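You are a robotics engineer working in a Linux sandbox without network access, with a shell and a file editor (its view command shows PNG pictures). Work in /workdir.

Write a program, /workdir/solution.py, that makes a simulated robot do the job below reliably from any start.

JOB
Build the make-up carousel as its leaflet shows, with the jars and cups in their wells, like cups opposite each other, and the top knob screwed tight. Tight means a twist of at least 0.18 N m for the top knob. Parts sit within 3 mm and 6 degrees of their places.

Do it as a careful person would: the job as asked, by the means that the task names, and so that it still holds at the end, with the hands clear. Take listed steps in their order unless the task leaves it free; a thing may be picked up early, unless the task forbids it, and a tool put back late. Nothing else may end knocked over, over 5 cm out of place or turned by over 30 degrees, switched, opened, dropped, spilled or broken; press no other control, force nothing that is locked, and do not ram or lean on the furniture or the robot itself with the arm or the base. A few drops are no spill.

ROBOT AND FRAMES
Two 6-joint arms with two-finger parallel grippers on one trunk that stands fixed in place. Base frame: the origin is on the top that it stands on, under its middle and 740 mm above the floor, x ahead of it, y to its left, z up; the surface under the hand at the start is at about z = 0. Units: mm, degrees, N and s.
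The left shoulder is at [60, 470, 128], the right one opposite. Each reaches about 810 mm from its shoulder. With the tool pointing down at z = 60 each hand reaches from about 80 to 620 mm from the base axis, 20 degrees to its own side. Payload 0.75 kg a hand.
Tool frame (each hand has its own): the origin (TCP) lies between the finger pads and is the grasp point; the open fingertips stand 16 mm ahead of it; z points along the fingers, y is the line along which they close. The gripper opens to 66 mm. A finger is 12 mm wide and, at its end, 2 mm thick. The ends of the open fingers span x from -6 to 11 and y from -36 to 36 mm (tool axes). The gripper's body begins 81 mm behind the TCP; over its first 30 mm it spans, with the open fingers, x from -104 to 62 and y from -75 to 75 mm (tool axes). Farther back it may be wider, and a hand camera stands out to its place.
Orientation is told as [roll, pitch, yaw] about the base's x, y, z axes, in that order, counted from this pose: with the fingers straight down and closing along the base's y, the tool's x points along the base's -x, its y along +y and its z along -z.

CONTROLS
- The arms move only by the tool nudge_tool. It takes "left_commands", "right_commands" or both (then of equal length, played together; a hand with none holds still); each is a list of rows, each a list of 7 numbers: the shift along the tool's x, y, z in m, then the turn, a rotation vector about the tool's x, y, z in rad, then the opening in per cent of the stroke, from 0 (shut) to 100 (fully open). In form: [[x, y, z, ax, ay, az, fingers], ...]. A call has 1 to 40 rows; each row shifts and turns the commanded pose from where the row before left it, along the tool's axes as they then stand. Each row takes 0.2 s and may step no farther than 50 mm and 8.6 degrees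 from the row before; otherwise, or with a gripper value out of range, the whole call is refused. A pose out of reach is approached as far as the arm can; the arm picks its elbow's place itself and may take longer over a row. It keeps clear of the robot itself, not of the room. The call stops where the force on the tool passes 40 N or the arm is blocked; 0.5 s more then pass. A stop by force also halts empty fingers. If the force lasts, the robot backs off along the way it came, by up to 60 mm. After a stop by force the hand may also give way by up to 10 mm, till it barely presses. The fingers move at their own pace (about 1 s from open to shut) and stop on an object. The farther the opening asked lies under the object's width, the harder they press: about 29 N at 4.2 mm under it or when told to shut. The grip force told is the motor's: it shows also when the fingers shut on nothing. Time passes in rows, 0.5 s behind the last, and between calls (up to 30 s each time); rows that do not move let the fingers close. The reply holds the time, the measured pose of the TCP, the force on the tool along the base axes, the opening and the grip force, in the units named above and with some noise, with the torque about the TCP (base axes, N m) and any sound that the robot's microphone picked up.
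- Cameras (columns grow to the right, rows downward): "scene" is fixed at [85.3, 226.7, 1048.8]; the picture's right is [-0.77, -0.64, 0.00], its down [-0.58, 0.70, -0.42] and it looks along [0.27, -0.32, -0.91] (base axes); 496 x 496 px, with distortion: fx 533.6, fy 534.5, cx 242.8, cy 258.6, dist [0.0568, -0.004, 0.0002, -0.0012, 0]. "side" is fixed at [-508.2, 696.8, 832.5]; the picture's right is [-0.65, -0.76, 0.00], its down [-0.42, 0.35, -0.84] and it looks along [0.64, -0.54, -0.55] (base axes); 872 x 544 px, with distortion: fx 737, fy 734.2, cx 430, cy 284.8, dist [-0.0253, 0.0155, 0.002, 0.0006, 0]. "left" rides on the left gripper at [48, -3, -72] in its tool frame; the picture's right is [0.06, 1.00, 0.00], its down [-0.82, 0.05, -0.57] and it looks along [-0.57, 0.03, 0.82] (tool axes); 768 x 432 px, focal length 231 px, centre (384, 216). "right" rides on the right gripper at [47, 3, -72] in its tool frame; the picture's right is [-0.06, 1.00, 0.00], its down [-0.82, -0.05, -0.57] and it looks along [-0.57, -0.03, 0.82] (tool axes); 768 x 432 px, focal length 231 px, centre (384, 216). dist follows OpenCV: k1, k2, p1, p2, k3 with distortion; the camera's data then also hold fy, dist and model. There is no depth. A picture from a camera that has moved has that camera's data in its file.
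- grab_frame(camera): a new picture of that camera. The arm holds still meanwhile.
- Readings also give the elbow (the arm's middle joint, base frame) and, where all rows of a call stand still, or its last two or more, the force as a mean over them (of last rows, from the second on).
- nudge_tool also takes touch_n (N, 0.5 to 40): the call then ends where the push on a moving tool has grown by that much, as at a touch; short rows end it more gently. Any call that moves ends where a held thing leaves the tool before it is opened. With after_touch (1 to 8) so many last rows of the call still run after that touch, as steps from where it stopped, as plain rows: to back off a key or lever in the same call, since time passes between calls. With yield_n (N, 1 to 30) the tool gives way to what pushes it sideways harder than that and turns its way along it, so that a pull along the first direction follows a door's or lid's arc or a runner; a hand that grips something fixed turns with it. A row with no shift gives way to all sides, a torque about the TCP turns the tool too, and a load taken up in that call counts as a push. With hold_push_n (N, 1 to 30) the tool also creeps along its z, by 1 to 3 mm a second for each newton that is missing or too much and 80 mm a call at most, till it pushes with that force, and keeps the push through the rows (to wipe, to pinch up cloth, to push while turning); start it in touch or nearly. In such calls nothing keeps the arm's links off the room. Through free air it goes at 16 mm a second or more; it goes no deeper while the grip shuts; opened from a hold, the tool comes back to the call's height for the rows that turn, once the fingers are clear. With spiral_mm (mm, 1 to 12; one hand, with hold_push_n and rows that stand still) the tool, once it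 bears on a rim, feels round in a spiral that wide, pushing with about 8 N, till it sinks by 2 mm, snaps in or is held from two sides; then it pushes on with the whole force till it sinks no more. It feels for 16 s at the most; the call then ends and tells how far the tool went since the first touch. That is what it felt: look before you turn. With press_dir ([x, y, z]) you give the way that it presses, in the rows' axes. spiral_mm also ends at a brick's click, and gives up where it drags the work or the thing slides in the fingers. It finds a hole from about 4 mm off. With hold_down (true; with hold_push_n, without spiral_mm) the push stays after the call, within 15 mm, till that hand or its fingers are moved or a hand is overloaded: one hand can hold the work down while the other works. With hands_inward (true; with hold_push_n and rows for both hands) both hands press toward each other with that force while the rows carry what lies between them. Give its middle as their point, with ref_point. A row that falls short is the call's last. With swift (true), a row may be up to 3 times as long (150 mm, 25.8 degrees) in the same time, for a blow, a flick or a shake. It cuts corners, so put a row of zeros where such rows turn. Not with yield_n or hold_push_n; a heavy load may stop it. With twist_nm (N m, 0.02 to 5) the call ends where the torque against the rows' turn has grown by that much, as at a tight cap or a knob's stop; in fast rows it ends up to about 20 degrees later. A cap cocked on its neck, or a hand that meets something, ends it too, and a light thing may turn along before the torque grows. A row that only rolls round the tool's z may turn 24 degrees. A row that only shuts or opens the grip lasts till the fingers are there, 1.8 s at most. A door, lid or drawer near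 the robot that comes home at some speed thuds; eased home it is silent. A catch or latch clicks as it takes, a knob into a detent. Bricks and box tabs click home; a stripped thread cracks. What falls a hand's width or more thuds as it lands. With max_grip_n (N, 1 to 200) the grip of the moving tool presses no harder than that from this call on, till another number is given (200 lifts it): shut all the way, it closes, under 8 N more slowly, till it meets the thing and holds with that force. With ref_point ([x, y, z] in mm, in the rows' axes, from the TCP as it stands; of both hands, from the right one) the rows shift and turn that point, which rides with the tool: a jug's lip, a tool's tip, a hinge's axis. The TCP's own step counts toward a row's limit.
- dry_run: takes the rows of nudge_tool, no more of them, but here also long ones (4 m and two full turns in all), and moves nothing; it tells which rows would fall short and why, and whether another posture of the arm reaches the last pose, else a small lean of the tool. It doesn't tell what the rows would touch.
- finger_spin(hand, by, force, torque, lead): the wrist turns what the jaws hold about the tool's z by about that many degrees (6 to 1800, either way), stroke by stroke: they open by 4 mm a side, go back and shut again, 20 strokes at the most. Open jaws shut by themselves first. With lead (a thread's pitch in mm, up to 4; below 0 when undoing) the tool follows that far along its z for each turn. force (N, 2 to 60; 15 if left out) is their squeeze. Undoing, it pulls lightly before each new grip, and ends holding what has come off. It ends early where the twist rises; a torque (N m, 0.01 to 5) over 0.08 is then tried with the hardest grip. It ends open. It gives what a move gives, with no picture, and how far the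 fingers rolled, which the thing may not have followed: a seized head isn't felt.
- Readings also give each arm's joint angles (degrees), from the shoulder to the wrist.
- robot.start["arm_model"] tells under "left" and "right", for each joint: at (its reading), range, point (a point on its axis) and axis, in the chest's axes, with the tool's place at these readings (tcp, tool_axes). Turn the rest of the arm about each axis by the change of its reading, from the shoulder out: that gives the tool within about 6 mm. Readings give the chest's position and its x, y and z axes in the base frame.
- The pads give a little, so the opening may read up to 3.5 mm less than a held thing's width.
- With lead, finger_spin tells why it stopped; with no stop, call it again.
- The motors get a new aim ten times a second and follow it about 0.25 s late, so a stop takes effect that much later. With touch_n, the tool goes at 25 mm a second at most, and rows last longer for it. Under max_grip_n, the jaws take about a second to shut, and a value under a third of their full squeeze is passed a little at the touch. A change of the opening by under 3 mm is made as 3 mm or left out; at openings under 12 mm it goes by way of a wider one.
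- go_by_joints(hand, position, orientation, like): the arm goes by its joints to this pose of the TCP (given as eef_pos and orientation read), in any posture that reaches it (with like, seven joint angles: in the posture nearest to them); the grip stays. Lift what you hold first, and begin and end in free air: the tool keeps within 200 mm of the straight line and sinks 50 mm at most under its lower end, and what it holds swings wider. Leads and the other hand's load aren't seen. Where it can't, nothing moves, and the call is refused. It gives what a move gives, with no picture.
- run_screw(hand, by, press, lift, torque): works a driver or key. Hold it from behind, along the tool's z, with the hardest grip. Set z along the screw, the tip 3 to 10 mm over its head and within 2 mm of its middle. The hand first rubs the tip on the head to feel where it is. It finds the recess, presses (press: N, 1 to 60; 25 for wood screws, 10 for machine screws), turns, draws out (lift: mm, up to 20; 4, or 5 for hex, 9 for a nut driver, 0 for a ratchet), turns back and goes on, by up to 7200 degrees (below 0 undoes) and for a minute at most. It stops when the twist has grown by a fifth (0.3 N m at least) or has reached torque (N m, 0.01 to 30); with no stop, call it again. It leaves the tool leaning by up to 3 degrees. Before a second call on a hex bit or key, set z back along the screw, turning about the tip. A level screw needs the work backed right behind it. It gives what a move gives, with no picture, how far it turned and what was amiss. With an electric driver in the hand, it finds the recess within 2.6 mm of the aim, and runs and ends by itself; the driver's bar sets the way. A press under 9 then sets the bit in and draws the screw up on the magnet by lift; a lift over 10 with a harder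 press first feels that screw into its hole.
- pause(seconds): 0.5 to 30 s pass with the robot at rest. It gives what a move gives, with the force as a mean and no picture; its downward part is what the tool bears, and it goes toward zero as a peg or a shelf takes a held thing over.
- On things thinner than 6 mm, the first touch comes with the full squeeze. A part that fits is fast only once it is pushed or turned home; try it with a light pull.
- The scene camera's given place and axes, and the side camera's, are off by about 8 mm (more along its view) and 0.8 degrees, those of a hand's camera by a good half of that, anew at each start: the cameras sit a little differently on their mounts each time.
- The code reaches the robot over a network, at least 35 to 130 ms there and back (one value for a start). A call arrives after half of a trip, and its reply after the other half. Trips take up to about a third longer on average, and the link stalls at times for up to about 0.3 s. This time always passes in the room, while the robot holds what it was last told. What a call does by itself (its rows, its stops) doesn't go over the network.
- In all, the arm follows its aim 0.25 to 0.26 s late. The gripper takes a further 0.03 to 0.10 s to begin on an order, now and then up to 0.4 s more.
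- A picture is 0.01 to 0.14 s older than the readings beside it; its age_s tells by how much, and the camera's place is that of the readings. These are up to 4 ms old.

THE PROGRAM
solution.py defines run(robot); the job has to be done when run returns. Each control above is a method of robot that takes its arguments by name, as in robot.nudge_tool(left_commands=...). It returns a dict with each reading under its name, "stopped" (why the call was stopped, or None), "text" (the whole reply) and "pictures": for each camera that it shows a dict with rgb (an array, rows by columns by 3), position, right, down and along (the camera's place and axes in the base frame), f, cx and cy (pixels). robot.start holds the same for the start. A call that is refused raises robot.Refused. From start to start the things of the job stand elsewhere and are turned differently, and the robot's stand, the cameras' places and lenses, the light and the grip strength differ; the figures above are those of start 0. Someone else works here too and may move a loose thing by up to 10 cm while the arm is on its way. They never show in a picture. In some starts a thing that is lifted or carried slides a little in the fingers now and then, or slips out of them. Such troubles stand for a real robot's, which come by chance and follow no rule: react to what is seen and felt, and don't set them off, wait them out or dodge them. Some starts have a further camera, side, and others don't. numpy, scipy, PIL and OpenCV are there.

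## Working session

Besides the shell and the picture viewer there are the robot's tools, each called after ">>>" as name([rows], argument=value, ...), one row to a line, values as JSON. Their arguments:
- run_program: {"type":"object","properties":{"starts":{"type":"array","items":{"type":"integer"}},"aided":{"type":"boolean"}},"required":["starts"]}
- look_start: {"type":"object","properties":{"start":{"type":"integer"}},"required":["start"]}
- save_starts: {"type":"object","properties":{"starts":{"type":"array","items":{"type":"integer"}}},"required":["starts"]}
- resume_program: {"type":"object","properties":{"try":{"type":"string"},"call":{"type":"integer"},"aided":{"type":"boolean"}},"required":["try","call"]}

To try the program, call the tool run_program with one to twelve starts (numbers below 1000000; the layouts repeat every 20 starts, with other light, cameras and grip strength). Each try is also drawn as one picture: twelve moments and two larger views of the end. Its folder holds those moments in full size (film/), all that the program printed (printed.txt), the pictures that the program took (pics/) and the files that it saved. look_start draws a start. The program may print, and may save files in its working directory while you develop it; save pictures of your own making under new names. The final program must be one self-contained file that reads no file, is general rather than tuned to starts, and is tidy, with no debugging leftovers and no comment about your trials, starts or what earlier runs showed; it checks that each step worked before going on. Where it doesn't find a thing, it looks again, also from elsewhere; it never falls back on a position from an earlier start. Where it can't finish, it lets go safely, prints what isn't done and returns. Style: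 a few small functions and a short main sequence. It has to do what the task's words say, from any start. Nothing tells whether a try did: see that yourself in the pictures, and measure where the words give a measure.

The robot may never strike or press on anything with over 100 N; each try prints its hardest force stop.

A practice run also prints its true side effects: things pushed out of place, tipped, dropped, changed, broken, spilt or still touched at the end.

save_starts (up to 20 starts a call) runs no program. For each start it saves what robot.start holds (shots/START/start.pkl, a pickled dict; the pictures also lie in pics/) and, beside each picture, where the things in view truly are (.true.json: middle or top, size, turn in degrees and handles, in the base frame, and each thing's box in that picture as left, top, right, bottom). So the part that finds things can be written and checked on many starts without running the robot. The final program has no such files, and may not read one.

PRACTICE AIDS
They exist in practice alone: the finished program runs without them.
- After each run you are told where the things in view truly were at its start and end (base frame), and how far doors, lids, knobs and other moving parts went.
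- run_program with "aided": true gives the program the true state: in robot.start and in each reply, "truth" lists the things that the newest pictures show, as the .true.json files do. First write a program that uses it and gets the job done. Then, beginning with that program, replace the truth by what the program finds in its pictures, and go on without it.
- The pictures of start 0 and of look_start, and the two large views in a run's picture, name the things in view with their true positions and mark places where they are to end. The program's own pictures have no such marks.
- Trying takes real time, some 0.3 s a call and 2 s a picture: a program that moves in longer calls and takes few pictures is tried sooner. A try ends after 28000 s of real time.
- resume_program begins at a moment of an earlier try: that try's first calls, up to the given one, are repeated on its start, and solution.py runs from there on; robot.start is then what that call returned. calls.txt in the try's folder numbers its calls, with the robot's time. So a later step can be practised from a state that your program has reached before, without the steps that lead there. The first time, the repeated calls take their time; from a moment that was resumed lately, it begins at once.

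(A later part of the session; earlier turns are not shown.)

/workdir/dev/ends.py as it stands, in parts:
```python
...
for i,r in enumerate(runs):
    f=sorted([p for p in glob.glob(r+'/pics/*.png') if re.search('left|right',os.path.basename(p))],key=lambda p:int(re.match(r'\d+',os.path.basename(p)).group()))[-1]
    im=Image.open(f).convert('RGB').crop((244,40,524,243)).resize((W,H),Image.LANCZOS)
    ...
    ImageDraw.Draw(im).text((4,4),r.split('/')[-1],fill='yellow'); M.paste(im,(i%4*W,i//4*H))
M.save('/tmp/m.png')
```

>>> run_program(starts=[136,137,138,139,140,141,142,143,144,145,146,147])

```text
start 136: the program ran to its end; ended at 2103 s after 1029 calls; force stops 0; side effects: none; picture: runs/043_start136/film.png
truly, at the start (base frame, mm): carousel foot middle [400.0, -9.0, 91.0], turned -6.0 degrees; bearing ring middle [357.0, 411.0, 13.0], turned -139.0 degrees; spacer sleeve middle [482.0, 400.0, 16.0], turned 172.0 degrees; collar middle [342.0, 98.0, 13.0], turned -57.0 degrees; large tier middle [425.0, 240.0, 39.0], turned -90.0 degrees; small tier middle [440.0, -185.0, 29.0], turned -90.0 degrees; divider middle [365.0, -335.0, 31.0], turned -90.0 degrees; powder jar middle [280.0, 145.0, 23.0], turned -90.0 degrees; tall cup middle [332.0, -124.0, 27.0], turned 92.0 degrees; divider middle [410.0, -335.0, 31.0], turned -90.0 degrees; powder jar middle [280.0, 210.0, 23.0], turned -90.0 degrees; low cup middle [270.0, -126.0, 21.0], turned -84.0 degrees; divider middle [455.0, -335.0, 31.0], turned -90.0 degrees; powder jar middle [280.0, 275.0, 23.0], turned -90.0 degrees; tall cup middle [168.0, -278.0, 19.0], turned -169.0 degrees; divider middle [500.0, -335.0, 31.0], turned -90.0 degrees
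truly, at the end (base frame, mm): carousel foot middle [154.0, 7.0, 83.0], turned 104.0 degrees; bearing ring middle [154.0, 7.0, 19.0], turned 76.0 degrees; spacer sleeve middle [155.0, 7.0, 94.0], turned 33.0 degrees; collar middle [155.0, 8.0, 148.0], turned -117.0 degrees; large tier middle [155.0, 7.0, 55.0], turned -19.0 degrees; small tier middle [155.0, 8.0, 123.0], turned -19.0 degrees; divider middle [171.0, 55.0, 48.0], turned -109.0 degrees; powder jar middle [204.0, 31.0, 42.0], turned -164.0 degrees; tall cup middle [193.0, 27.0, 125.0], turned 78.0 degrees; divider middle [202.0, -9.0, 48.0], turned -19.0 degrees; powder jar middle [179.0, -43.0, 42.0], turned -113.0 degrees; low cup middle [135.0, 46.0, 119.0], turned -26.0 degrees; divider middle [109.0, 23.0, 48.0], turned 161.0 degrees; powder jar middle [105.0, -18.0, 42.0], turned 157.0 degrees; tall cup middle [117.0, -11.0, 125.0], turned 157.0 degrees; divider middle [139.0, -41.0, 48.0], turned 71.0 degrees
Trouble: the carousel is no longer there.
The carousel is built and its knob is tight.

start 137: the program ran to its end; ended at 1788 s after 906 calls; force stops 0; side effects: none; picture: runs/043_start137/film.png
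truly, at the start (base frame, mm): carousel foot middle [390.0, 15.0, 91.0], turned -90.0 degrees; bearing ring middle [368.0, 385.0, 13.0], turned 163.0 degrees; spacer sleeve middle [484.0, 378.0, 16.0], turned -126.0 degrees; collar middle [357.0, 120.0, 13.0], turned -50.0 degrees; large tier middle [425.0, 240.0, 39.0], turned -90.0 degrees; small tier middle [440.0, -185.0, 29.0], turned -90.0 degrees; divider middle [365.0, -335.0, 31.0], turned -90.0 degrees; powder jar middle [280.0, 145.0, 23.0], turned -90.0 degrees; tall cup middle [309.0, -125.0, 27.0], turned -26.0 degrees; divider middle [410.0, -335.0, 31.0], turned -90.0 degrees; powder jar middle [271.0, 196.0, 23.0], turned 120.0 degrees; low cup middle [290.0, -183.0, 21.0], turned -90.0 degrees; divider middle [455.0, -335.0, 31.0], turned -90.0 degrees; powder jar middle [280.0, 275.0, 23.0], turned -90.0 degrees; tall cup middle [181.0, -303.0, 19.0], turned 9.0 degrees; divider middle [500.0, -335.0, 31.0], turned -90.0 degrees
truly, at the end (base frame, mm): carousel foot middle [165.0, 8.0, 83.0], turned 166.0 degrees; bearing ring middle [165.0, 8.0, 19.0], turned 79.0 degrees; spacer sleeve middle [166.0, 7.0, 94.0], turned 167.0 degrees; collar middle [166.0, 7.0, 148.0], turned -117.0 degrees; large tier middle [165.0, 7.0, 55.0], turned -10.0 degrees; small tier middle [166.0, 7.0, 123.0], turned -96.0 degrees; divider middle [173.0, 57.0, 48.0], turned -100.0 degrees; powder jar middle [196.0, -38.0, 42.0], turned -83.0 degrees; tall cup middle [199.0, 34.0, 125.0], turned -46.0 degrees; divider middle [213.0, -1.0, 48.0], turned -10.0 degrees; powder jar middle [210.0, 39.0, 42.0], turned -6.0 degrees; low cup middle [139.0, 40.0, 119.0], turned -20.0 degrees; divider middle [116.0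, 16.0, 48.0], turned -10.0 degrees; powder jar middle [120.0, -25.0, 42.0], turned 166.0 degrees; tall cup middle [132.0, -19.0, 125.0], turned -14.0 degrees; divider middle [156.0, -41.0, 48.0], turned -100.0 degrees
The carousel is built and its knob is tight.

start 138: the program ran to its end; ended at 1839 s after 915 calls; force stops 0; side effects: none; picture: runs/043_start138/film.png
truly, at the start (base frame, mm): carousel foot middle [390.0, 15.0, 91.0], turned -90.0 degrees; bearing ring middle [377.0, 419.0, 13.0], turned -80.0 degrees; spacer sleeve middle [480.0, 409.0, 16.0], turned 144.0 degrees; collar middle [291.0, 99.0, 13.0], turned -24.0 degrees; large tier middle [425.0, 240.0, 39.0], turned -90.0 degrees; small tier middle [440.0, -185.0, 29.0], turned -90.0 degrees; divider middle [365.0, -335.0, 31.0], turned -90.0 degrees; powder jar middle [278.0, 2.0, 23.0], turned -14.0 degrees; tall cup middle [290.0, -115.0, 27.0], turned -90.0 degrees; divider middle [410.0, -335.0, 31.0], turned -90.0 degrees; powder jar middle [280.0, 210.0, 23.0], turned -90.0 degrees; low cup middle [335.0, -254.0, 21.0], turned -20.0 degrees; divider middle [455.0, -335.0, 31.0], turned -90.0 degrees; powder jar middle [280.0, 275.0, 23.0], turned -90.0 degrees; tall cup middle [159.0, -259.0, 19.0], turned -104.0 degrees; divider middle [500.0, -335.0, 31.0], turned -90.0 degrees
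truly, at the end (base frame, mm): carousel foot middle [163.0, 7.0, 83.0], turned 163.0 degrees; bearing ring middle [163.0, 6.0, 19.0], turned 108.0 degrees; spacer sleeve middle [163.0, 7.0, 94.0], turned -166.0 degrees; collar middle [163.0, 7.0, 148.0], turned -110.0 degrees; large tier middle [164.0, 7.0, 55.0], turned -12.0 degrees; small tier middle [163.0, 7.0, 123.0], turned -8.0 degrees; divider middle [174.0, 55.0, 48.0], turned -102.0 degrees; tall cup middle [198.0, 33.0, 125.0], turned -111.0 degrees; divider middle [212.0, -4.0, 48.0], turned -12.0 degrees; powder jar middle [211.0, 37.0, 42.0], turned -17.0 degrees; low cup middle [137.0, 42.0, 119.0], turned 69.0 degrees; divider middle [115.0, 16.0, 48.0], turned -12.0 degrees; powder jar middle [116.0, -24.0, 42.0], turned 164.0 degrees; tall cup middle [129.0, -18.0, 125.0], turned -128.0 degrees; divider middle [154.0, -42.0, 48.0], turned -102.0 degrees; powder jar middle [134.0, 53.0, 42.0], turned -26.0 degrees
The carousel is built and its knob is tight.

start 139: the program ran to its end; ended at 2000 s after 966 calls; force stops 0; side effects: none; picture: runs/043_start139/film.png
truly, at the start (base frame, mm): carousel foot middle [390.0, -85.0, 91.0], turned -90.0 degrees; bearing ring middle [191.0, 194.0, 5.0], turned -87.0 degrees; spacer sleeve middle [444.0, 326.0, 16.0], turned 131.0 degrees; collar middle [272.0, -23.0, 13.0], turned -90.0 degrees; large tier middle [425.0, 140.0, 39.0], turned -90.0 degrees; small tier middle [440.0, -285.0, 29.0], turned -90.0 degrees; divider middle [365.0, -435.0, 31.0], turned -90.0 degrees; powder jar middle [290.0, 32.0, 23.0], turned 32.0 degrees; tall cup middle [325.0, -191.0, 27.0], turned 30.0 degrees; divider middle [410.0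, -435.0, 31.0], turned -90.0 degrees; powder jar middle [280.0, 110.0, 23.0], turned -90.0 degrees; low cup middle [290.0, -283.0, 21.0], turned -90.0 degrees; divider middle [455.0, -435.0, 31.0], turned -90.0 degrees; powder jar middle [280.0, 175.0, 23.0], turned -90.0 degrees; tall cup middle [304.0, -394.0, 27.0], turned -173.0 degrees; divider middle [500.0, -435.0, 31.0], turned -90.0 degrees
truly, at the end (base frame, mm): carousel foot middle [167.0, 5.0, 83.0], turned 16.0 degrees; bearing ring middle [166.0, 5.0, 19.0], turned -100.0 degrees; spacer sleeve middle [167.0, 5.0, 94.0], turned -35.0 degrees; collar middle [167.0, 5.0, 148.0], turned -177.0 degrees; large tier middle [167.0, 4.0, 55.0], turned -36.0 degrees; small tier middle [167.0, 5.0, 123.0], turned -37.0 degrees; divider middle [196.0, 44.0, 48.0], turned -126.0 degrees; powder jar middle [176.0, -50.0, 42.0], turned -48.0 degrees; tall cup middle [161.0, 47.0, 125.0], turned 88.0 degrees; divider middle [207.0, -24.0, 48.0], turned -36.0 degrees; powder jar middle [112.0, -5.0, 42.0], turned -142.0 degrees; low cup middle [209.0, 11.0, 119.0], turned -121.0 degrees; divider middle [138.0, -35.0, 48.0], turned 55.0 degrees; powder jar middle [221.0, 13.0, 42.0], turned 120.0 degrees; tall cup middle [173.0, -37.0, 125.0], turned -95.0 degrees; divider middle [127.0, 33.0, 48.0], turned 145.0 degrees
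The carousel is built and its knob is tight.

start 140: the program ran to its end; ended at 1932 s after 958 calls; force stops 0; side effects: none; picture: runs/043_start140/film.png
truly, at the start (base frame, mm): carousel foot middle [415.0, -115.0, 91.0], turned -16.0 degrees; bearing ring middle [364.0, 297.0, 13.0], turned -159.0 degrees; spacer sleeve middle [482.0, 331.0, 16.0], turned 93.0 degrees; collar middle [272.0, -23.0, 13.0], turned -90.0 degrees; large tier middle [425.0, 140.0, 39.0], turned -90.0 degrees; small tier middle [440.0, -285.0, 29.0], turned -90.0 degrees; divider middle [365.0, -435.0, 31.0], turned -90.0 degrees; powder jar middle [294.0, 40.0, 23.0], turned 21.0 degrees; tall cup middle [290.0, -215.0, 27.0], turned -90.0 degrees; divider middle [410.0, -435.0, 31.0], turned -90.0 degrees; powder jar middle [280.0, 110.0, 23.0], turned -90.0 degrees; low cup middle [283.0, -78.0, 21.0], turned -113.0 degrees; divider middle [455.0, -435.0, 31.0], turned -90.0 degrees; powder jar middle [361.0, 13.0, 23.0], turned -52.0 degrees; tall cup middle [233.0, -485.0, 24.0], turned -35.0 degrees; divider middle [500.0, -435.0, 31.0], turned -90.0 degrees
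truly, at the end (base frame, mm): carousel foot middle [162.0, 1.0, 83.0], turned -24.0 degrees; bearing ring middle [161.0, 1.0, 19.0], turned 32.0 degrees; spacer sleeve middle [162.0, 2.0, 94.0], turned -59.0 degrees; collar middle [163.0, 2.0, 148.0], turned -83.0 degrees; large tier middle [161.0, 1.0, 55.0], turned 178.0 degrees; small tier middle [162.0, 2.0, 123.0], turned -1.0 degrees; divider middle [160.0, -49.0, 48.0], turned 88.0 degrees; powder jar middle [124.0, 42.0, 42.0], turned 173.0 degrees; tall cup middle [133.0, 33.0, 125.0], turned 3.0 degrees; divider middle [112.0, 3.0, 48.0], turned 178.0 degrees; powder jar middle [121.0, -36.0, 42.0], turned -33.0 degrees; low cup middle [193.0, 32.0, 119.0], turned 168.0 degrees; divider middle [211.0, 0.0, 48.0], turned 178.0 degrees; powder jar middle [202.0, 39.0, 42.0], turned -170.0 degrees; tall cup middle [191.0, -29.0, 125.0], turned 158.0 degrees; divider middle [163.0, 52.0, 48.0], turned -92.0 degrees
Trouble: the powder jar is no longer there.
The carousel is built and its knob is tight.

start 141: the program ran to its end; ended at 1989 s after 953 calls; force stops 0; side effects: none; picture: runs/043_start141/film.png
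truly, at the start (base frame, mm): carousel foot middle [390.0, -85.0, 91.0], turned -90.0 degrees; bearing ring middle [170.0, 125.0, 5.0], turned -19.0 degrees; spacer sleeve middle [411.0, 324.0, 16.0], turned 30.0 degrees; collar middle [441.0, 259.0, 13.0], turned 137.0 degrees; large tier middle [425.0, 140.0, 39.0], turned -90.0 degrees; small tier middle [428.0, -301.0, 29.0], turned -4.0 degrees; divider middle [365.0, -435.0, 31.0], turned -90.0 degrees; powder jar middle [289.0, 44.0, 23.0], turned 44.0 degrees; tall cup middle [271.0, -126.0, 27.0], turned 163.0 degrees; divider middle [410.0, -435.0, 31.0], turned -90.0 degrees; powder jar middle [280.0, 110.0, 23.0], turned -90.0 degrees; low cup middle [344.0, -193.0, 21.0], turned 121.0 degrees; divider middle [455.0, -435.0, 31.0], turned -90.0 degrees; powder jar middle [280.0, 175.0, 23.0], turned -90.0 degrees; tall cup middle [251.0, -492.0, 27.0], turned 39.0 degrees; divider middle [500.0, -435.0, 31.0], turned -90.0 degrees
truly, at the end (base frame, mm): carousel foot middle [160.0, 2.0, 83.0], turned -139.0 degrees; bearing ring middle [160.0, 2.0, 19.0], turned -29.0 degrees; spacer sleeve middle [160.0, 1.0, 94.0], turned 128.0 degrees; collar middle [160.0, 1.0, 148.0], turned 62.0 degrees; large tier middle [161.0, 1.0, 55.0], turned -89.0 degrees; small tier middle [160.0, 2.0, 123.0], turned 93.0 degrees; divider middle [211.0, 2.0, 48.0], turned -178.0 degrees; powder jar middle [123.0, -39.0, 42.0], turned 90.0 degrees; tall cup middle [189.0, 33.0, 125.0], turned 151.0 degrees; divider middle [159.0, 50.0, 48.0], turned -89.0 degrees; powder jar middle [201.0, -37.0, 42.0], turned -72.0 degrees; low cup middle [129.0, 30.0, 119.0], turned -143.0 degrees; divider middle [110.0, 0.0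, 48.0], turned -179.0 degrees; powder jar middle [199.0, 41.0, 42.0], turned 16.0 degrees; tall cup middle [132.0, -30.0, 125.0], turned 84.0 degrees; divider middle [162.0, -49.0, 48.0], turned -89.0 degrees
Trouble: the foot is no longer there.
The carousel is built and its knob is tight.

start 142: the program ran to its end; ended at 1881 s after 916 calls; force stops 0; side effects: none; picture: runs/043_start142/film.png
truly, at the start (base frame, mm): carousel foot middle [412.0, 37.0, 91.0], turned -179.0 degrees; bearing ring middle [179.0, 251.0, 5.0], turned -167.0 degrees; spacer sleeve middle [440.0, 419.0, 16.0], turned -111.0 degrees; collar middle [272.0, 105.0, 13.0], turned 170.0 degrees; large tier middle [425.0, 240.0, 39.0], turned -90.0 degrees; small tier middle [440.0, -185.0, 29.0], turned -90.0 degrees; divider middle [365.0, -335.0, 31.0], turned -90.0 degrees; powder jar middle [302.0, -64.0, 23.0], turned -102.0 degrees; tall cup middle [372.0, -79.0, 27.0], turned 154.0 degrees; divider middle [410.0, -335.0, 31.0], turned -90.0 degrees; powder jar middle [279.0, 185.0, 23.0], turned -139.0 degrees; low cup middle [333.0, -184.0, 21.0], turned -106.0 degrees; divider middle [455.0, -335.0, 31.0], turned -90.0 degrees; powder jar middle [280.0, 275.0, 23.0], turned -90.0 degrees; tall cup middle [256.0, -313.0, 27.0], turned -180.0 degrees; divider middle [500.0, -335.0, 31.0], turned -90.0 degrees
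truly, at the end (base frame, mm): carousel foot middle [160.0, 1.0, 83.0], turned 72.0 degrees; bearing ring middle [160.0, 1.0, 19.0], turned 171.0 degrees; spacer sleeve middle [160.0, 1.0, 94.0], turned -179.0 degrees; collar middle [160.0, 1.0, 148.0], turned 59.0 degrees; large tier middle [161.0, 1.0, 55.0], turned -7.0 degrees; small tier middle [160.0, 1.0, 123.0], turned -10.0 degrees; divider middle [167.0, 49.0, 48.0], turned -97.0 degrees; powder jar middle [117.0, -33.0, 42.0], turned 96.0 degrees; tall cup middle [196.0, 26.0, 125.0], turned 132.0 degrees; divider middle [210.0, -5.0, 48.0], turned -7.0 degrees; powder jar middle [195.0, -43.0, 42.0], turned -130.0 degrees; low cup middle [136.0, 36.0, 119.0], turned -19.0 degrees; divider middle [111.0, 7.0, 48.0], turned -7.0 degrees; powder jar middle [204.0, 34.0, 42.0], turned -135.0 degrees; tall cup middle [124.0, -24.0, 125.0], turned 176.0 degrees; divider middle [154.0, -49.0, 48.0], turned -97.0 degrees
The carousel is built and its knob is tight.

start 143: the program ran to its end; ended at 1921 s after 983 calls; force stops 0; side effects: none; picture: runs/043_start143/film.png
truly, at the start (base frame, mm): carousel foot middle [423.0, 57.0, 91.0], turned -8.0 degrees; bearing ring middle [132.0, 216.0, 5.0], turned 117.0 degrees; spacer sleeve middle [418.0, 404.0, 16.0], turned 102.0 degrees; collar middle [272.0, 77.0, 13.0], turned -90.0 degrees; large tier middle [425.0, 240.0, 39.0], turned -90.0 degrees; small tier middle [421.0, -183.0, 29.0], turned -171.0 degrees; divider middle [365.0, -335.0, 31.0], turned -90.0 degrees; powder jar middle [279.0, 33.0, 23.0], turned 4.0 degrees; tall cup middle [312.0, -114.0, 27.0], turned -7.0 degrees; divider middle [410.0, -335.0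, 31.0], turned -90.0 degrees; powder jar middle [280.0, 210.0, 23.0], turned -90.0 degrees; low cup middle [290.0, -183.0, 21.0], turned -90.0 degrees; divider middle [455.0, -335.0, 31.0], turned -90.0 degrees; powder jar middle [280.0, 275.0, 23.0], turned -90.0 degrees; tall cup middle [278.0, -259.0, 27.0], turned -113.0 degrees; divider middle [500.0, -335.0, 31.0], turned -90.0 degrees
truly, at the end (base frame, mm): carousel foot middle [164.0, 10.0, 83.0], turned 43.0 degrees; bearing ring middle [164.0, 10.0, 19.0], turned 120.0 degrees; spacer sleeve middle [164.0, 11.0, 94.0], turned -55.0 degrees; collar middle [164.0, 10.0, 148.0], turned 116.0 degrees; large tier middle [164.0, 10.0, 55.0], turned 6.0 degrees; small tier middle [164.0, 11.0, 123.0], turned -174.0 degrees; divider middle [160.0, 60.0, 48.0], turned -84.0 degrees; powder jar middle [121.0, 45.0, 42.0], turned 144.0 degrees; tall cup middle [191.0, 44.0, 125.0], turned -16.0 degrees; divider middle [214.0, 15.0, 48.0], turned -174.0 degrees; powder jar middle [129.0, -33.0, 42.0], turned -158.0 degrees; low cup middle [130.0, 37.0, 119.0], turned -7.0 degrees; divider middle [115.0, 5.0, 48.0], turned 6.0 degrees; powder jar middle [207.0, -26.0, 42.0], turned -89.0 degrees; tall cup middle [137.0, -22.0, 125.0], turned -102.0 degrees; divider middle [170.0, -40.0, 48.0], turned 96.0 degrees
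The carousel is built and its knob is tight.

start 144: the program ran to its end; ended at 1826 s after 915 calls; force stops 0; side effects: none; picture: runs/043_start144/film.png
truly, at the start (base frame, mm): carousel foot middle [421.0, 31.0, 91.0], turned -62.0 degrees; bearing ring middle [374.0, 409.0, 13.0], turned 50.0 degrees; spacer sleeve middle [479.0, 405.0, 16.0], turned 176.0 degrees; collar middle [272.0, 77.0, 13.0], turned -90.0 degrees; large tier middle [425.0, 240.0, 39.0], turned -90.0 degrees; small tier middle [440.0, -185.0, 29.0], turned -90.0 degrees; divider middle [365.0, -335.0, 31.0], turned -90.0 degrees; powder jar middle [278.0, 18.0, 23.0], turned 16.0 degrees; tall cup middle [314.0, -133.0, 27.0], turned -13.0 degrees; divider middle [410.0, -335.0, 31.0], turned -90.0 degrees; powder jar middle [280.0, 210.0, 23.0], turned -90.0 degrees; low cup middle [297.0, -229.0, 21.0], turned 174.0 degrees; divider middle [455.0, -335.0, 31.0], turned -90.0 degrees; powder jar middle [280.0, 275.0, 23.0], turned -90.0 degrees; tall cup middle [119.0, -328.0, 19.0], turned 101.0 degrees; divider middle [500.0, -335.0, 31.0], turned -90.0 degrees
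truly, at the end (base frame, mm): carousel foot middle [165.0, -2.0, 83.0], turned -171.0 degrees; bearing ring middle [166.0, -2.0, 19.0], turned -115.0 degrees; spacer sleeve middle [165.0, -1.0, 94.0], turned 34.0 degrees; collar middle [165.0, -1.0, 148.0], turned -43.0 degrees; large tier middle [165.0, -2.0, 55.0], turned -154.0 degrees; small tier middle [165.0, -1.0, 123.0], turned -63.0 degrees; divider middle [187.0, -47.0, 48.0], turned 116.0 degrees; powder jar middle [146.0, -55.0, 42.0], turned -94.0 degrees; tall cup middle [178.0, 39.0, 125.0], turned -2.0 degrees; divider middle [120.0, -24.0, 48.0], turned -154.0 degrees; powder jar middle [112.0, 16.0, 42.0], turned 132.0 degrees; low cup middle [206.0, -15.0, 119.0], turned -65.0 degrees; divider middle [209.0, 20.0, 48.0], turned -154.0 degrees; powder jar middle [183.0, 52.0, 42.0], turned 21.0 degrees; tall cup middle [152.0, -42.0, 125.0], turned -87.0 degrees; divider middle [142.0, 44.0, 48.0], turned 116.0 degrees
The carousel is built and its knob is tight.

start 145: the program ran to its end; ended at 1969 s after 966 calls; force stops 0; side effects: none; picture: runs/043_start145/film.png
truly, at the start (base frame, mm): carousel foot middle [425.0, -93.0, 91.0], turned 158.0 degrees; bearing ring middle [170.0, 192.0, 5.0], turned 73.0 degrees; spacer sleeve middle [473.0, 285.0, 16.0], turned -26.0 degrees; collar middle [272.0, -23.0, 13.0], turned -90.0 degrees; large tier middle [425.0, 140.0, 39.0], turned -90.0 degrees; small tier middle [440.0, -285.0, 29.0], turned -90.0 degrees; divider middle [365.0, -435.0, 31.0], turned -90.0 degrees; powder jar middle [280.0, 45.0, 23.0], turned -90.0 degrees; tall cup middle [290.0, -215.0, 27.0], turned -90.0 degrees; divider middle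 [410.0, -435.0, 31.0], turned -90.0 degrees; powder jar middle [280.0, 110.0, 23.0], turned -90.0 degrees; low cup middle [299.0, -84.0, 21.0], turned -116.0 degrees; divider middle [455.0, -435.0, 31.0], turned -90.0 degrees; powder jar middle [280.0, 175.0, 23.0], turned -90.0 degrees; tall cup middle [164.0, -383.0, 19.0], turned -68.0 degrees; divider middle [500.0, -435.0, 31.0], turned -90.0 degrees
truly, at the end (base frame, mm): carousel foot middle [159.0, 0.0, 83.0], turned 109.0 degrees; bearing ring middle [159.0, 0.0, 19.0], turned 44.0 degrees; spacer sleeve middle [159.0, 0.0, 94.0], turned -78.0 degrees; collar middle [159.0, 1.0, 148.0], turned -76.0 degrees; large tier middle [159.0, 0.0, 55.0], turned -141.0 degrees; small tier middle [160.0, 1.0, 123.0], turned 38.0 degrees; divider middle [191.0, -40.0, 48.0], turned 128.0 degrees; powder jar middle [103.0, 6.0, 42.0], turned -143.0 degrees; tall cup middle [202.0, -4.0, 125.0], turned -137.0 degrees; divider middle [199.0, 31.0, 48.0], turned -141.0 degrees; powder jar middle [156.0, -60.0, 47.0], turned -134.0 degrees; low cup middle [165.0, 44.0, 119.0], turned -93.0 degrees; divider middle [128.0, 39.0, 48.0], turned -51.0 degrees; powder jar middle [325.0, 18.0, 23.0], turned 21.0 degrees; tall cup middle [118.0, 6.0, 125.0], turned -114.0 degrees; divider middle [121.0, -31.0, 48.0], turned 39.0 degrees
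Trouble: the low cup is no longer there.
The carousel is built and its knob is tight.

start 146: the program ran to its end; ended at 3596 s after 1759 calls; force stops 0; side effects: none; picture: runs/043_start146/film.png
truly, at the start (base frame, mm): carousel foot middle [429.0, 36.0, 91.0], turned 161.0 degrees; bearing ring middle [179.0, 290.0, 5.0], turned -30.0 degrees; spacer sleeve middle [471.0, 404.0, 16.0], turned 115.0 degrees; collar middle [275.0, 93.0, 13.0], turned 138.0 degrees; large tier middle [425.0, 240.0, 39.0], turned -90.0 degrees; small tier middle [440.0, -185.0, 29.0], turned -90.0 degrees; divider middle [365.0, -335.0, 31.0], turned -90.0 degrees; powder jar middle [280.0, 145.0, 23.0], turned -90.0 degrees; tall cup middle [290.0, -115.0, 27.0], turned -90.0 degrees; divider middle [410.0, -335.0, 31.0], turned -90.0 degrees; powder jar middle [271.0, 206.0, 23.0], turned 85.0 degrees; low cup middle [321.0, -191.0, 21.0], turned -38.0 degrees; divider middle [455.0, -335.0, 31.0], turned -90.0 degrees; powder jar middle [280.0, 275.0, 23.0], turned -90.0 degrees; tall cup middle [234.0, -268.0, 24.0], turned 117.0 degrees; divider middle [500.0, -335.0, 31.0], turned -90.0 degrees
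truly, at the end (base frame, mm): carousel foot middle [158.0, 4.0, 83.0], turned -141.0 degrees; bearing ring middle [158.0, 4.0, 19.0], turned -169.0 degrees; spacer sleeve middle [157.0, 4.0, 94.0], turned -70.0 degrees; collar middle [157.0, 4.0, 148.0], turned 34.0 degrees; large tier middle [158.0, 4.0, 55.0], turned -76.0 degrees; small tier middle [158.0, 3.0, 123.0], turned -73.0 degrees; divider middle [206.0, 16.0, 48.0], turned -165.0 degrees; powder jar middle [206.0, -24.0, 42.0], turned -91.0 degrees; tall cup middle [137.0, -35.0, 125.0], turned -87.0 degrees; divider middle [208.0, 6.0, 48.0], turned -165.0 degrees; powder jar middle [110.0, 33.0, 42.0], turned -68.0 degrees; low cup middle [120.0, 23.0, 119.0], turned 73.0 degrees; divider middle [110.0, -8.0, 48.0], turned 14.0 degrees; powder jar middle [129.0, -44.0, 42.0], turned -170.0 degrees; tall cup middle [178.0, 42.0, 125.0], turned -4.0 degrees; divider middle [168.0, -47.0, 56.0], turned -81.0 degrees
Trouble: the divider is not in its place.
Trouble: the divider is no longer there.
Trouble: the divider does not go into its place.
Trouble: the divider is not in its place.
Trouble: the divider does not go into its place.
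Trouble: the divider does not go into its place.
Trouble: the divider does not go into its place.
Trouble: the powder jar is not in its place.
The carousel is built and its knob is tight.

start 147: the program ran to its end; ended at 1938 s after 950 calls; force stops 0; side effects: none; picture: runs/043_start147/film.png
truly, at the start (base frame, mm): carousel foot middle [418.0, 33.0, 91.0], turned -165.0 degrees; bearing ring middle [359.0, 388.0, 13.0], turned -109.0 degrees; spacer sleeve middle [423.0, 421.0, 16.0], turned -46.0 degrees; collar middle [282.0, 44.0, 13.0], turned 157.0 degrees; large tier middle [425.0, 240.0, 39.0], turned -90.0 degrees; small tier middle [440.0, -185.0, 29.0], turned -90.0 degrees; divider middle [365.0, -335.0, 31.0], turned -90.0 degrees; powder jar middle [280.0, 145.0, 23.0], turned -90.0 degrees; tall cup middle [332.0, -123.0, 27.0], turned -125.0 degrees; divider middle [410.0, -335.0, 31.0], turned -90.0 degrees; powder jar middle [280.0, 210.0, 23.0], turned -90.0 degrees; low cup middle [290.0, -183.0, 21.0], turned -90.0 degrees; divider middle [455.0, -335.0, 31.0], turned -90.0 degrees; powder jar middle [280.0, 275.0, 23.0], turned -90.0 degrees; tall cup middle [210.0, -334.0, 17.0], turned -97.0 degrees; divider middle [500.0, -335.0, 31.0], turned -90.0 degrees
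truly, at the end (base frame, mm): carousel foot middle [164.0, -1.0, 83.0], turned 89.0 degrees; bearing ring middle [163.0, -1.0, 19.0], turned 167.0 degrees; spacer sleeve middle [164.0, -2.0, 94.0], turned 164.0 degrees; collar middle [163.0, -2.0, 148.0], turned 8.0 degrees; large tier middle [164.0, -2.0, 55.0], turned 121.0 degrees; small tier middle [164.0, -2.0, 123.0], turned -58.0 degrees; divider middle [190.0, -44.0, 48.0], turned 121.0 degrees; powder jar middle [110.0, 12.0, 42.0], turned 136.0 degrees; tall cup middle [174.0, 41.0, 125.0], turned -112.0 degrees; divider middle [122.0, -27.0, 48.0], turned -149.0 degrees; powder jar middle [151.0, -55.0, 42.0], turned 65.0 degrees; low cup middle [206.0, -11.0, 119.0], turned -164.0 degrees; divider middle [206.0, 25.0, 48.0], turned -149.0 degrees; powder jar middle [177.0, 52.0, 42.0], turned 26.0 degrees; tall cup middle [155.0, -43.0, 125.0], turned -101.0 degrees; divider middle [138.0, 40.0, 48.0], turned -59.0 degrees
The carousel is built and its knob is tight.
```

View /workdir/runs/043_start145/film.png

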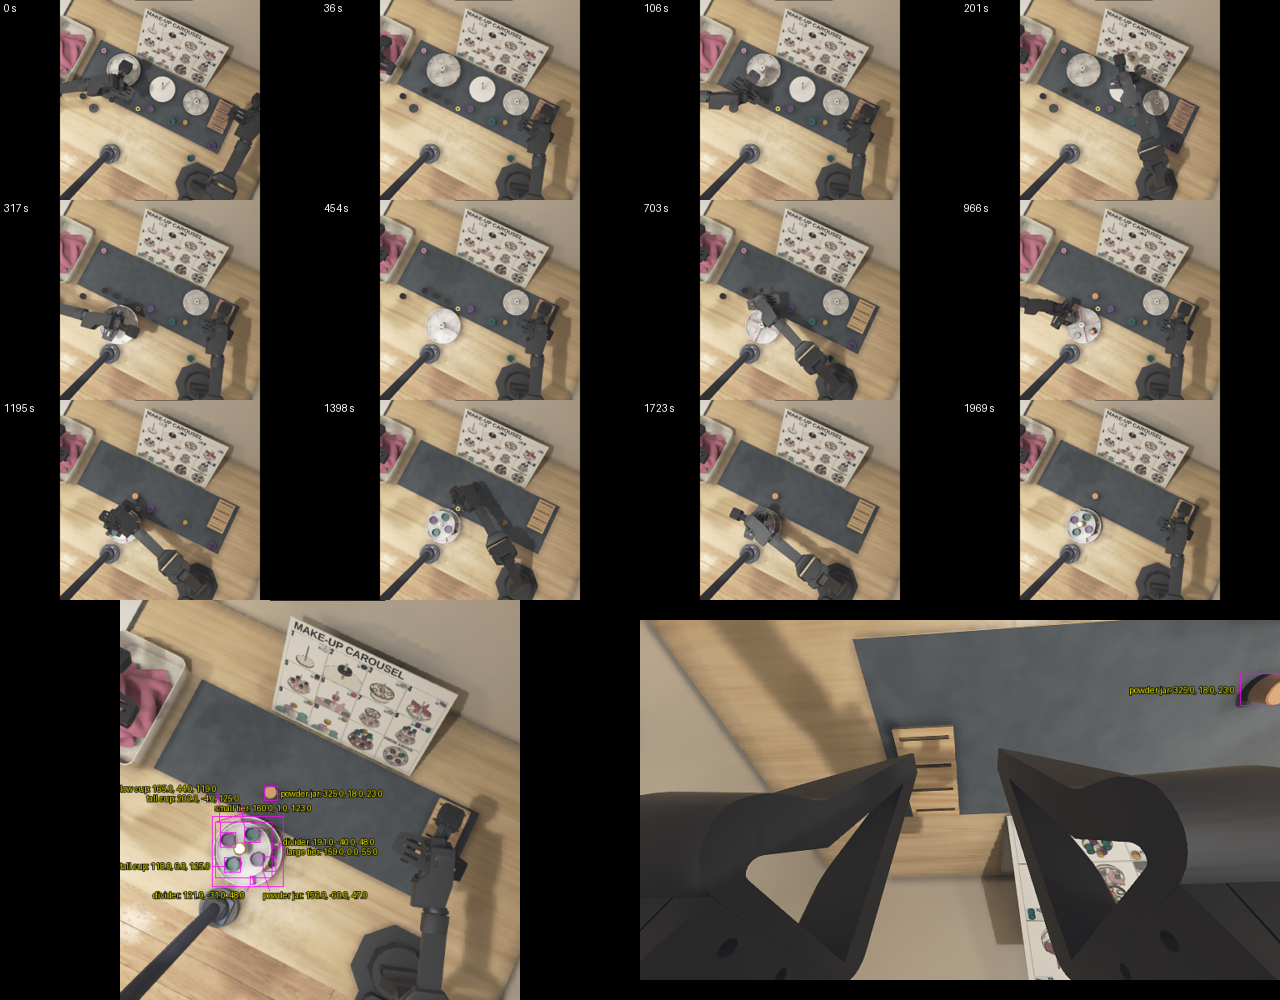

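```bash
cd /workdir/runs/043_start145; ls; ls pics | wc -l; ls pics | head; sed -n 1,6p calls.txt | cut -c1-200; grep -c grab_frame calls.txt; grep grab_frame calls.txt | awk '{print $1,$2,$3,$4,$5,$6}' | tr '\n' ';' | cut -c1-1500
```

```text
calls.txt
film
film.png
pics
printed.txt
solution.py
336
000_left.json
000_left.png
000_right.json
000_right.png
000_scene.json
000_scene.png
000_side.json
000_side.png
017_left.json
017_left.png
1 0.8 s go_by_joints
2 1.6 s go_by_joints
3 2.4 s go_by_joints
4 3.2 s go_by_joints
5 7.1 s nudge_tool
6 7.8 s go_by_joints
164
14 18.6 s grab_frame  ;16 21.6 s grab_frame  ;18 24.3 s grab_frame  ;20 27.2 s grab_frame  ;22 29.8 s grab_frame  ;24 33.1 s grab_frame  ;26 35.7 s grab_frame  ;33 44.5 s grab_frame  ;35 47.4 s grab_frame  ;37 50.1 s grab_frame  ;39 53.1 s grab_frame  ;41 55.6 s grab_frame  ;43 58.9 s grab_frame  ;45 61.4 s grab_frame  ;53 91.6 s grab_frame  ;55 96.7 s grab_frame  ;57 101.2 s grab_frame  ;59 105.8 s grab_frame  ;61 109.7 s grab_frame  ;63 115.0 s grab_frame  ;70 139.9 s grab_frame  ;72 144.2 s grab_frame  ;74 149.0 s grab_frame  ;76 153.5 s grab_frame  ;78 158.1 s grab_frame  ;80 162.8 s grab_frame  ;84 203.7 s grab_frame  ;88 209.4 s grab_frame  ;95 222.9 s grab_frame  ;100 231.4 s grab_frame  ;107 245.5 s grab_frame  ;111 251.7 s grab_frame  ;118 264.1 s grab_frame  ;125 279.6 s grab_frame  ;127 283.1 s grab_frame  ;131 289.1 s grab_frame  ;135 295.5 s grab_frame  ;138 299.3 s grab_frame  ;145 312.5 s grab_frame  ;157 341.5 s grab_frame  ;159 345.0 s grab_frame  ;166 361.1 s grab_frame  ;169 364.8 s grab_frame  ;177 385.4 s grab_frame  ;189 409.2 s grab_frame  ;191 412.8 s grab_frame  ;198 427.9 s grab_frame  ;207 447.3 s grab_frame  ;214 465.5 s grab_frame  ;217 469.4 s grab_frame  ;224 486.1 s grab_frame  ;236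 509.9 s grab_frame  ;238 513.2 s grab_frame  ;242 521.1 s grab_frame  ;250 540.7 s grab_frame  ;254 548.9 s grab_frame  ;257 552.6 s grab_frame  ;264 568.0 s grab_frame  ;273 585.0 s grab_frame  ;275 588.3 s grab_frame  ;282 603.4 s grab_frame  ;291 625.2 s grab_fra
```

```bash
cd /workdir/dev; cat > seq.py <<'E'
"""seq.py run t0 t1 [cols]: the hand pictures between two times, cropped"""
import sys,glob,os,re,cv2,numpy as np
run,t0,t1=sys.argv[1],float(sys.argv[2]),float(sys.argv[3]); cols=int(sys.argv[4]) if len(sys.argv)>4 else 5
d=f'/workdir/runs/{run}/'
G=[(int(l.split()[0]),float(l.split()[1])) for l in open(d+'calls.txt') if 'grab_frame' in l]
P=sorted([p for p in glob.glob(d+'pics/*.png') if not os.path.basename(p).startswith('000')],key=lambda p:int(os.path.basename(p).split('_')[0]))
assert len(P)==len(G),(len(P),len(G))
ims=[]
for (c,t),p in zip(G,P):
    if t0<=t<=t1:
        im=cv2.imread(p)[40:400,164:604]; im=cv2.resize(im,(1600//cols,int(1600/cols*360/440)),interpolation=cv2.INTER_AREA)
        cv2.putText(im,f'#{c} {t:.0f}s {os.path.basename(p)[:-4]}',(3,14),0,.45,(0,255,255),1); ims.append(im)
while len(ims)%cols: ims.append(0*ims[0])
cv2.imwrite('/tmp/m.png',np.vstack([np.hstack(ims[i:i+cols]) for i in range(0,len(ims),cols)])); print(len(ims))
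E
python3 seq.py 043_start145 700 1040 6
```

```text
30
```

View /tmp/m.png

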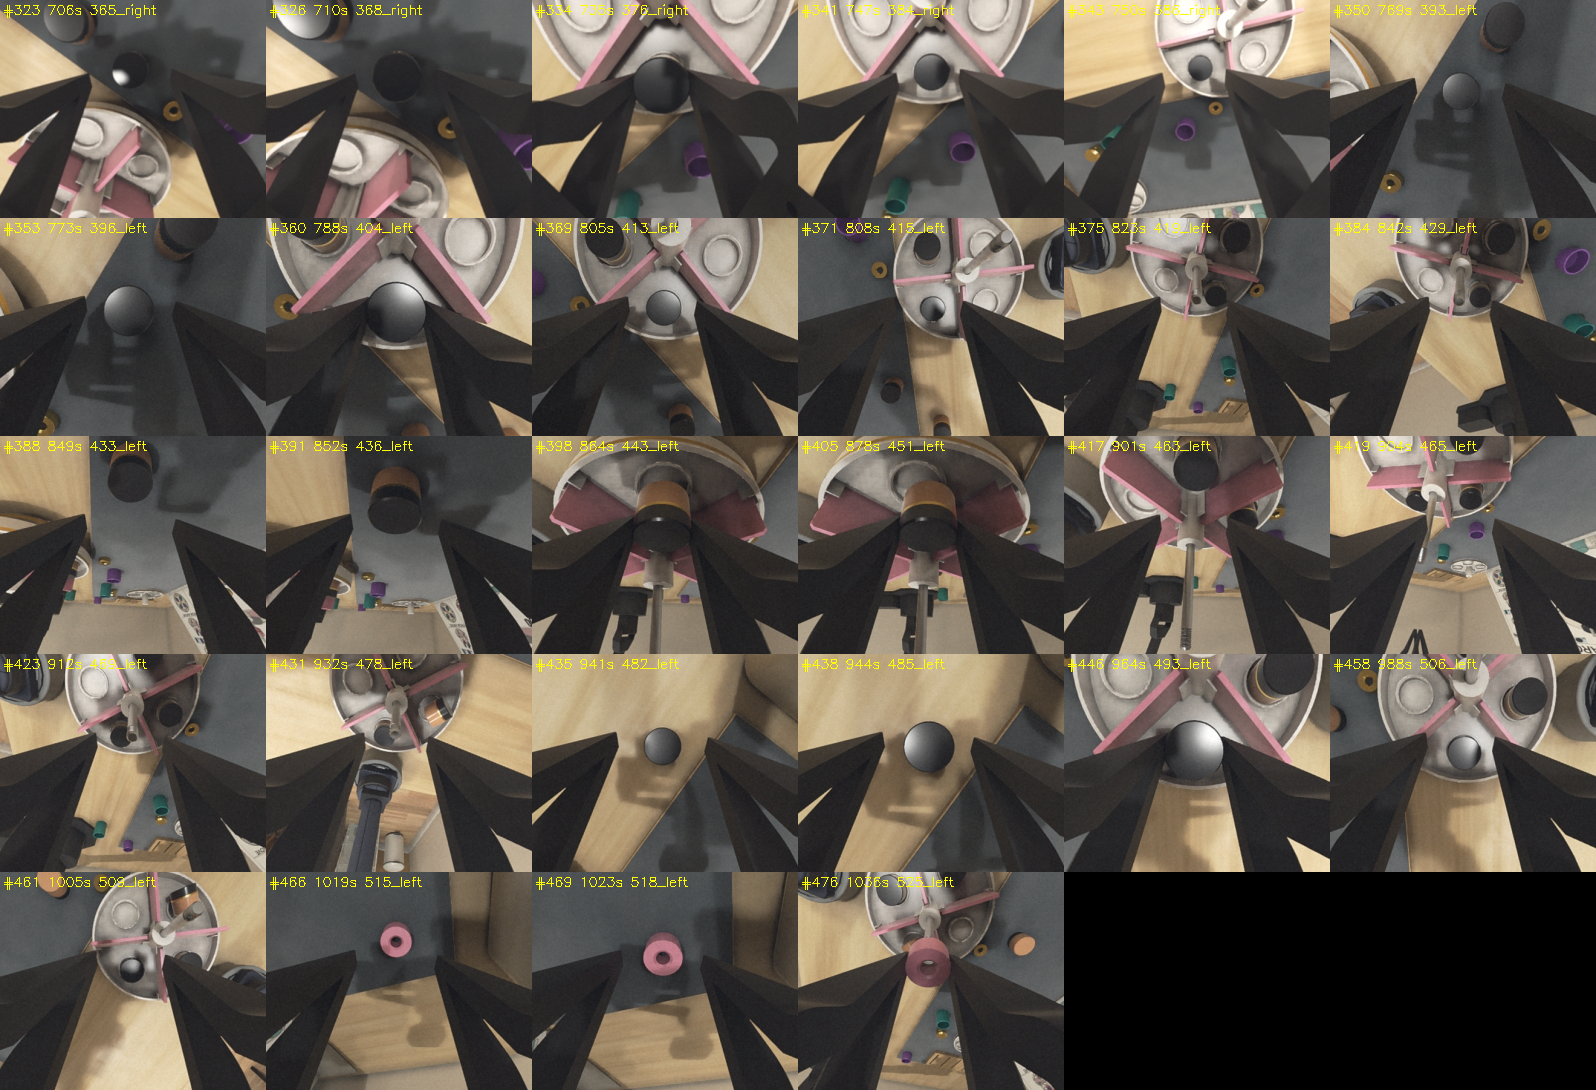

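```bash
cd /workdir/dev; sed -n 419,433p ../runs/043_start145/calls.txt | cut -c1-150; python3 - <<'E'
import cv2,numpy as np
d='/workdir/runs/043_start145/pics/'
ims=[cv2.resize(cv2.imread(d+f)[0:240,224:544],None,fx=2.5,fy=2.5,interpolation=cv2.INTER_CUBIC) for f in ('465_left.png','469_left.png','478_left.png','509_left.png')]
cv2.imwrite('/tmp/m1.png',np.vstack([np.hstack(ims[:2]),np.hstack(ims[2:])]))
E
python3 seq.py 043_start146 400 1100 8
```

```text
419 904.3 s grab_frame
420 909.9 s nudge_tool
421 910.7 s go_by_joints
422 912.3 s nudge_tool
423 912.4 s grab_frame
424 914.7 s nudge_tool
425 916.7 s nudge_tool
426 919.0 s nudge_tool
427 921.0 s nudge_tool
428 927.2 s nudge_tool
429 929.3 s nudge_tool
430 932.1 s nudge_tool
431 932.4 s grab_frame
432 938.1 s nudge_tool
433 938.9 s go_by_joints
88
```

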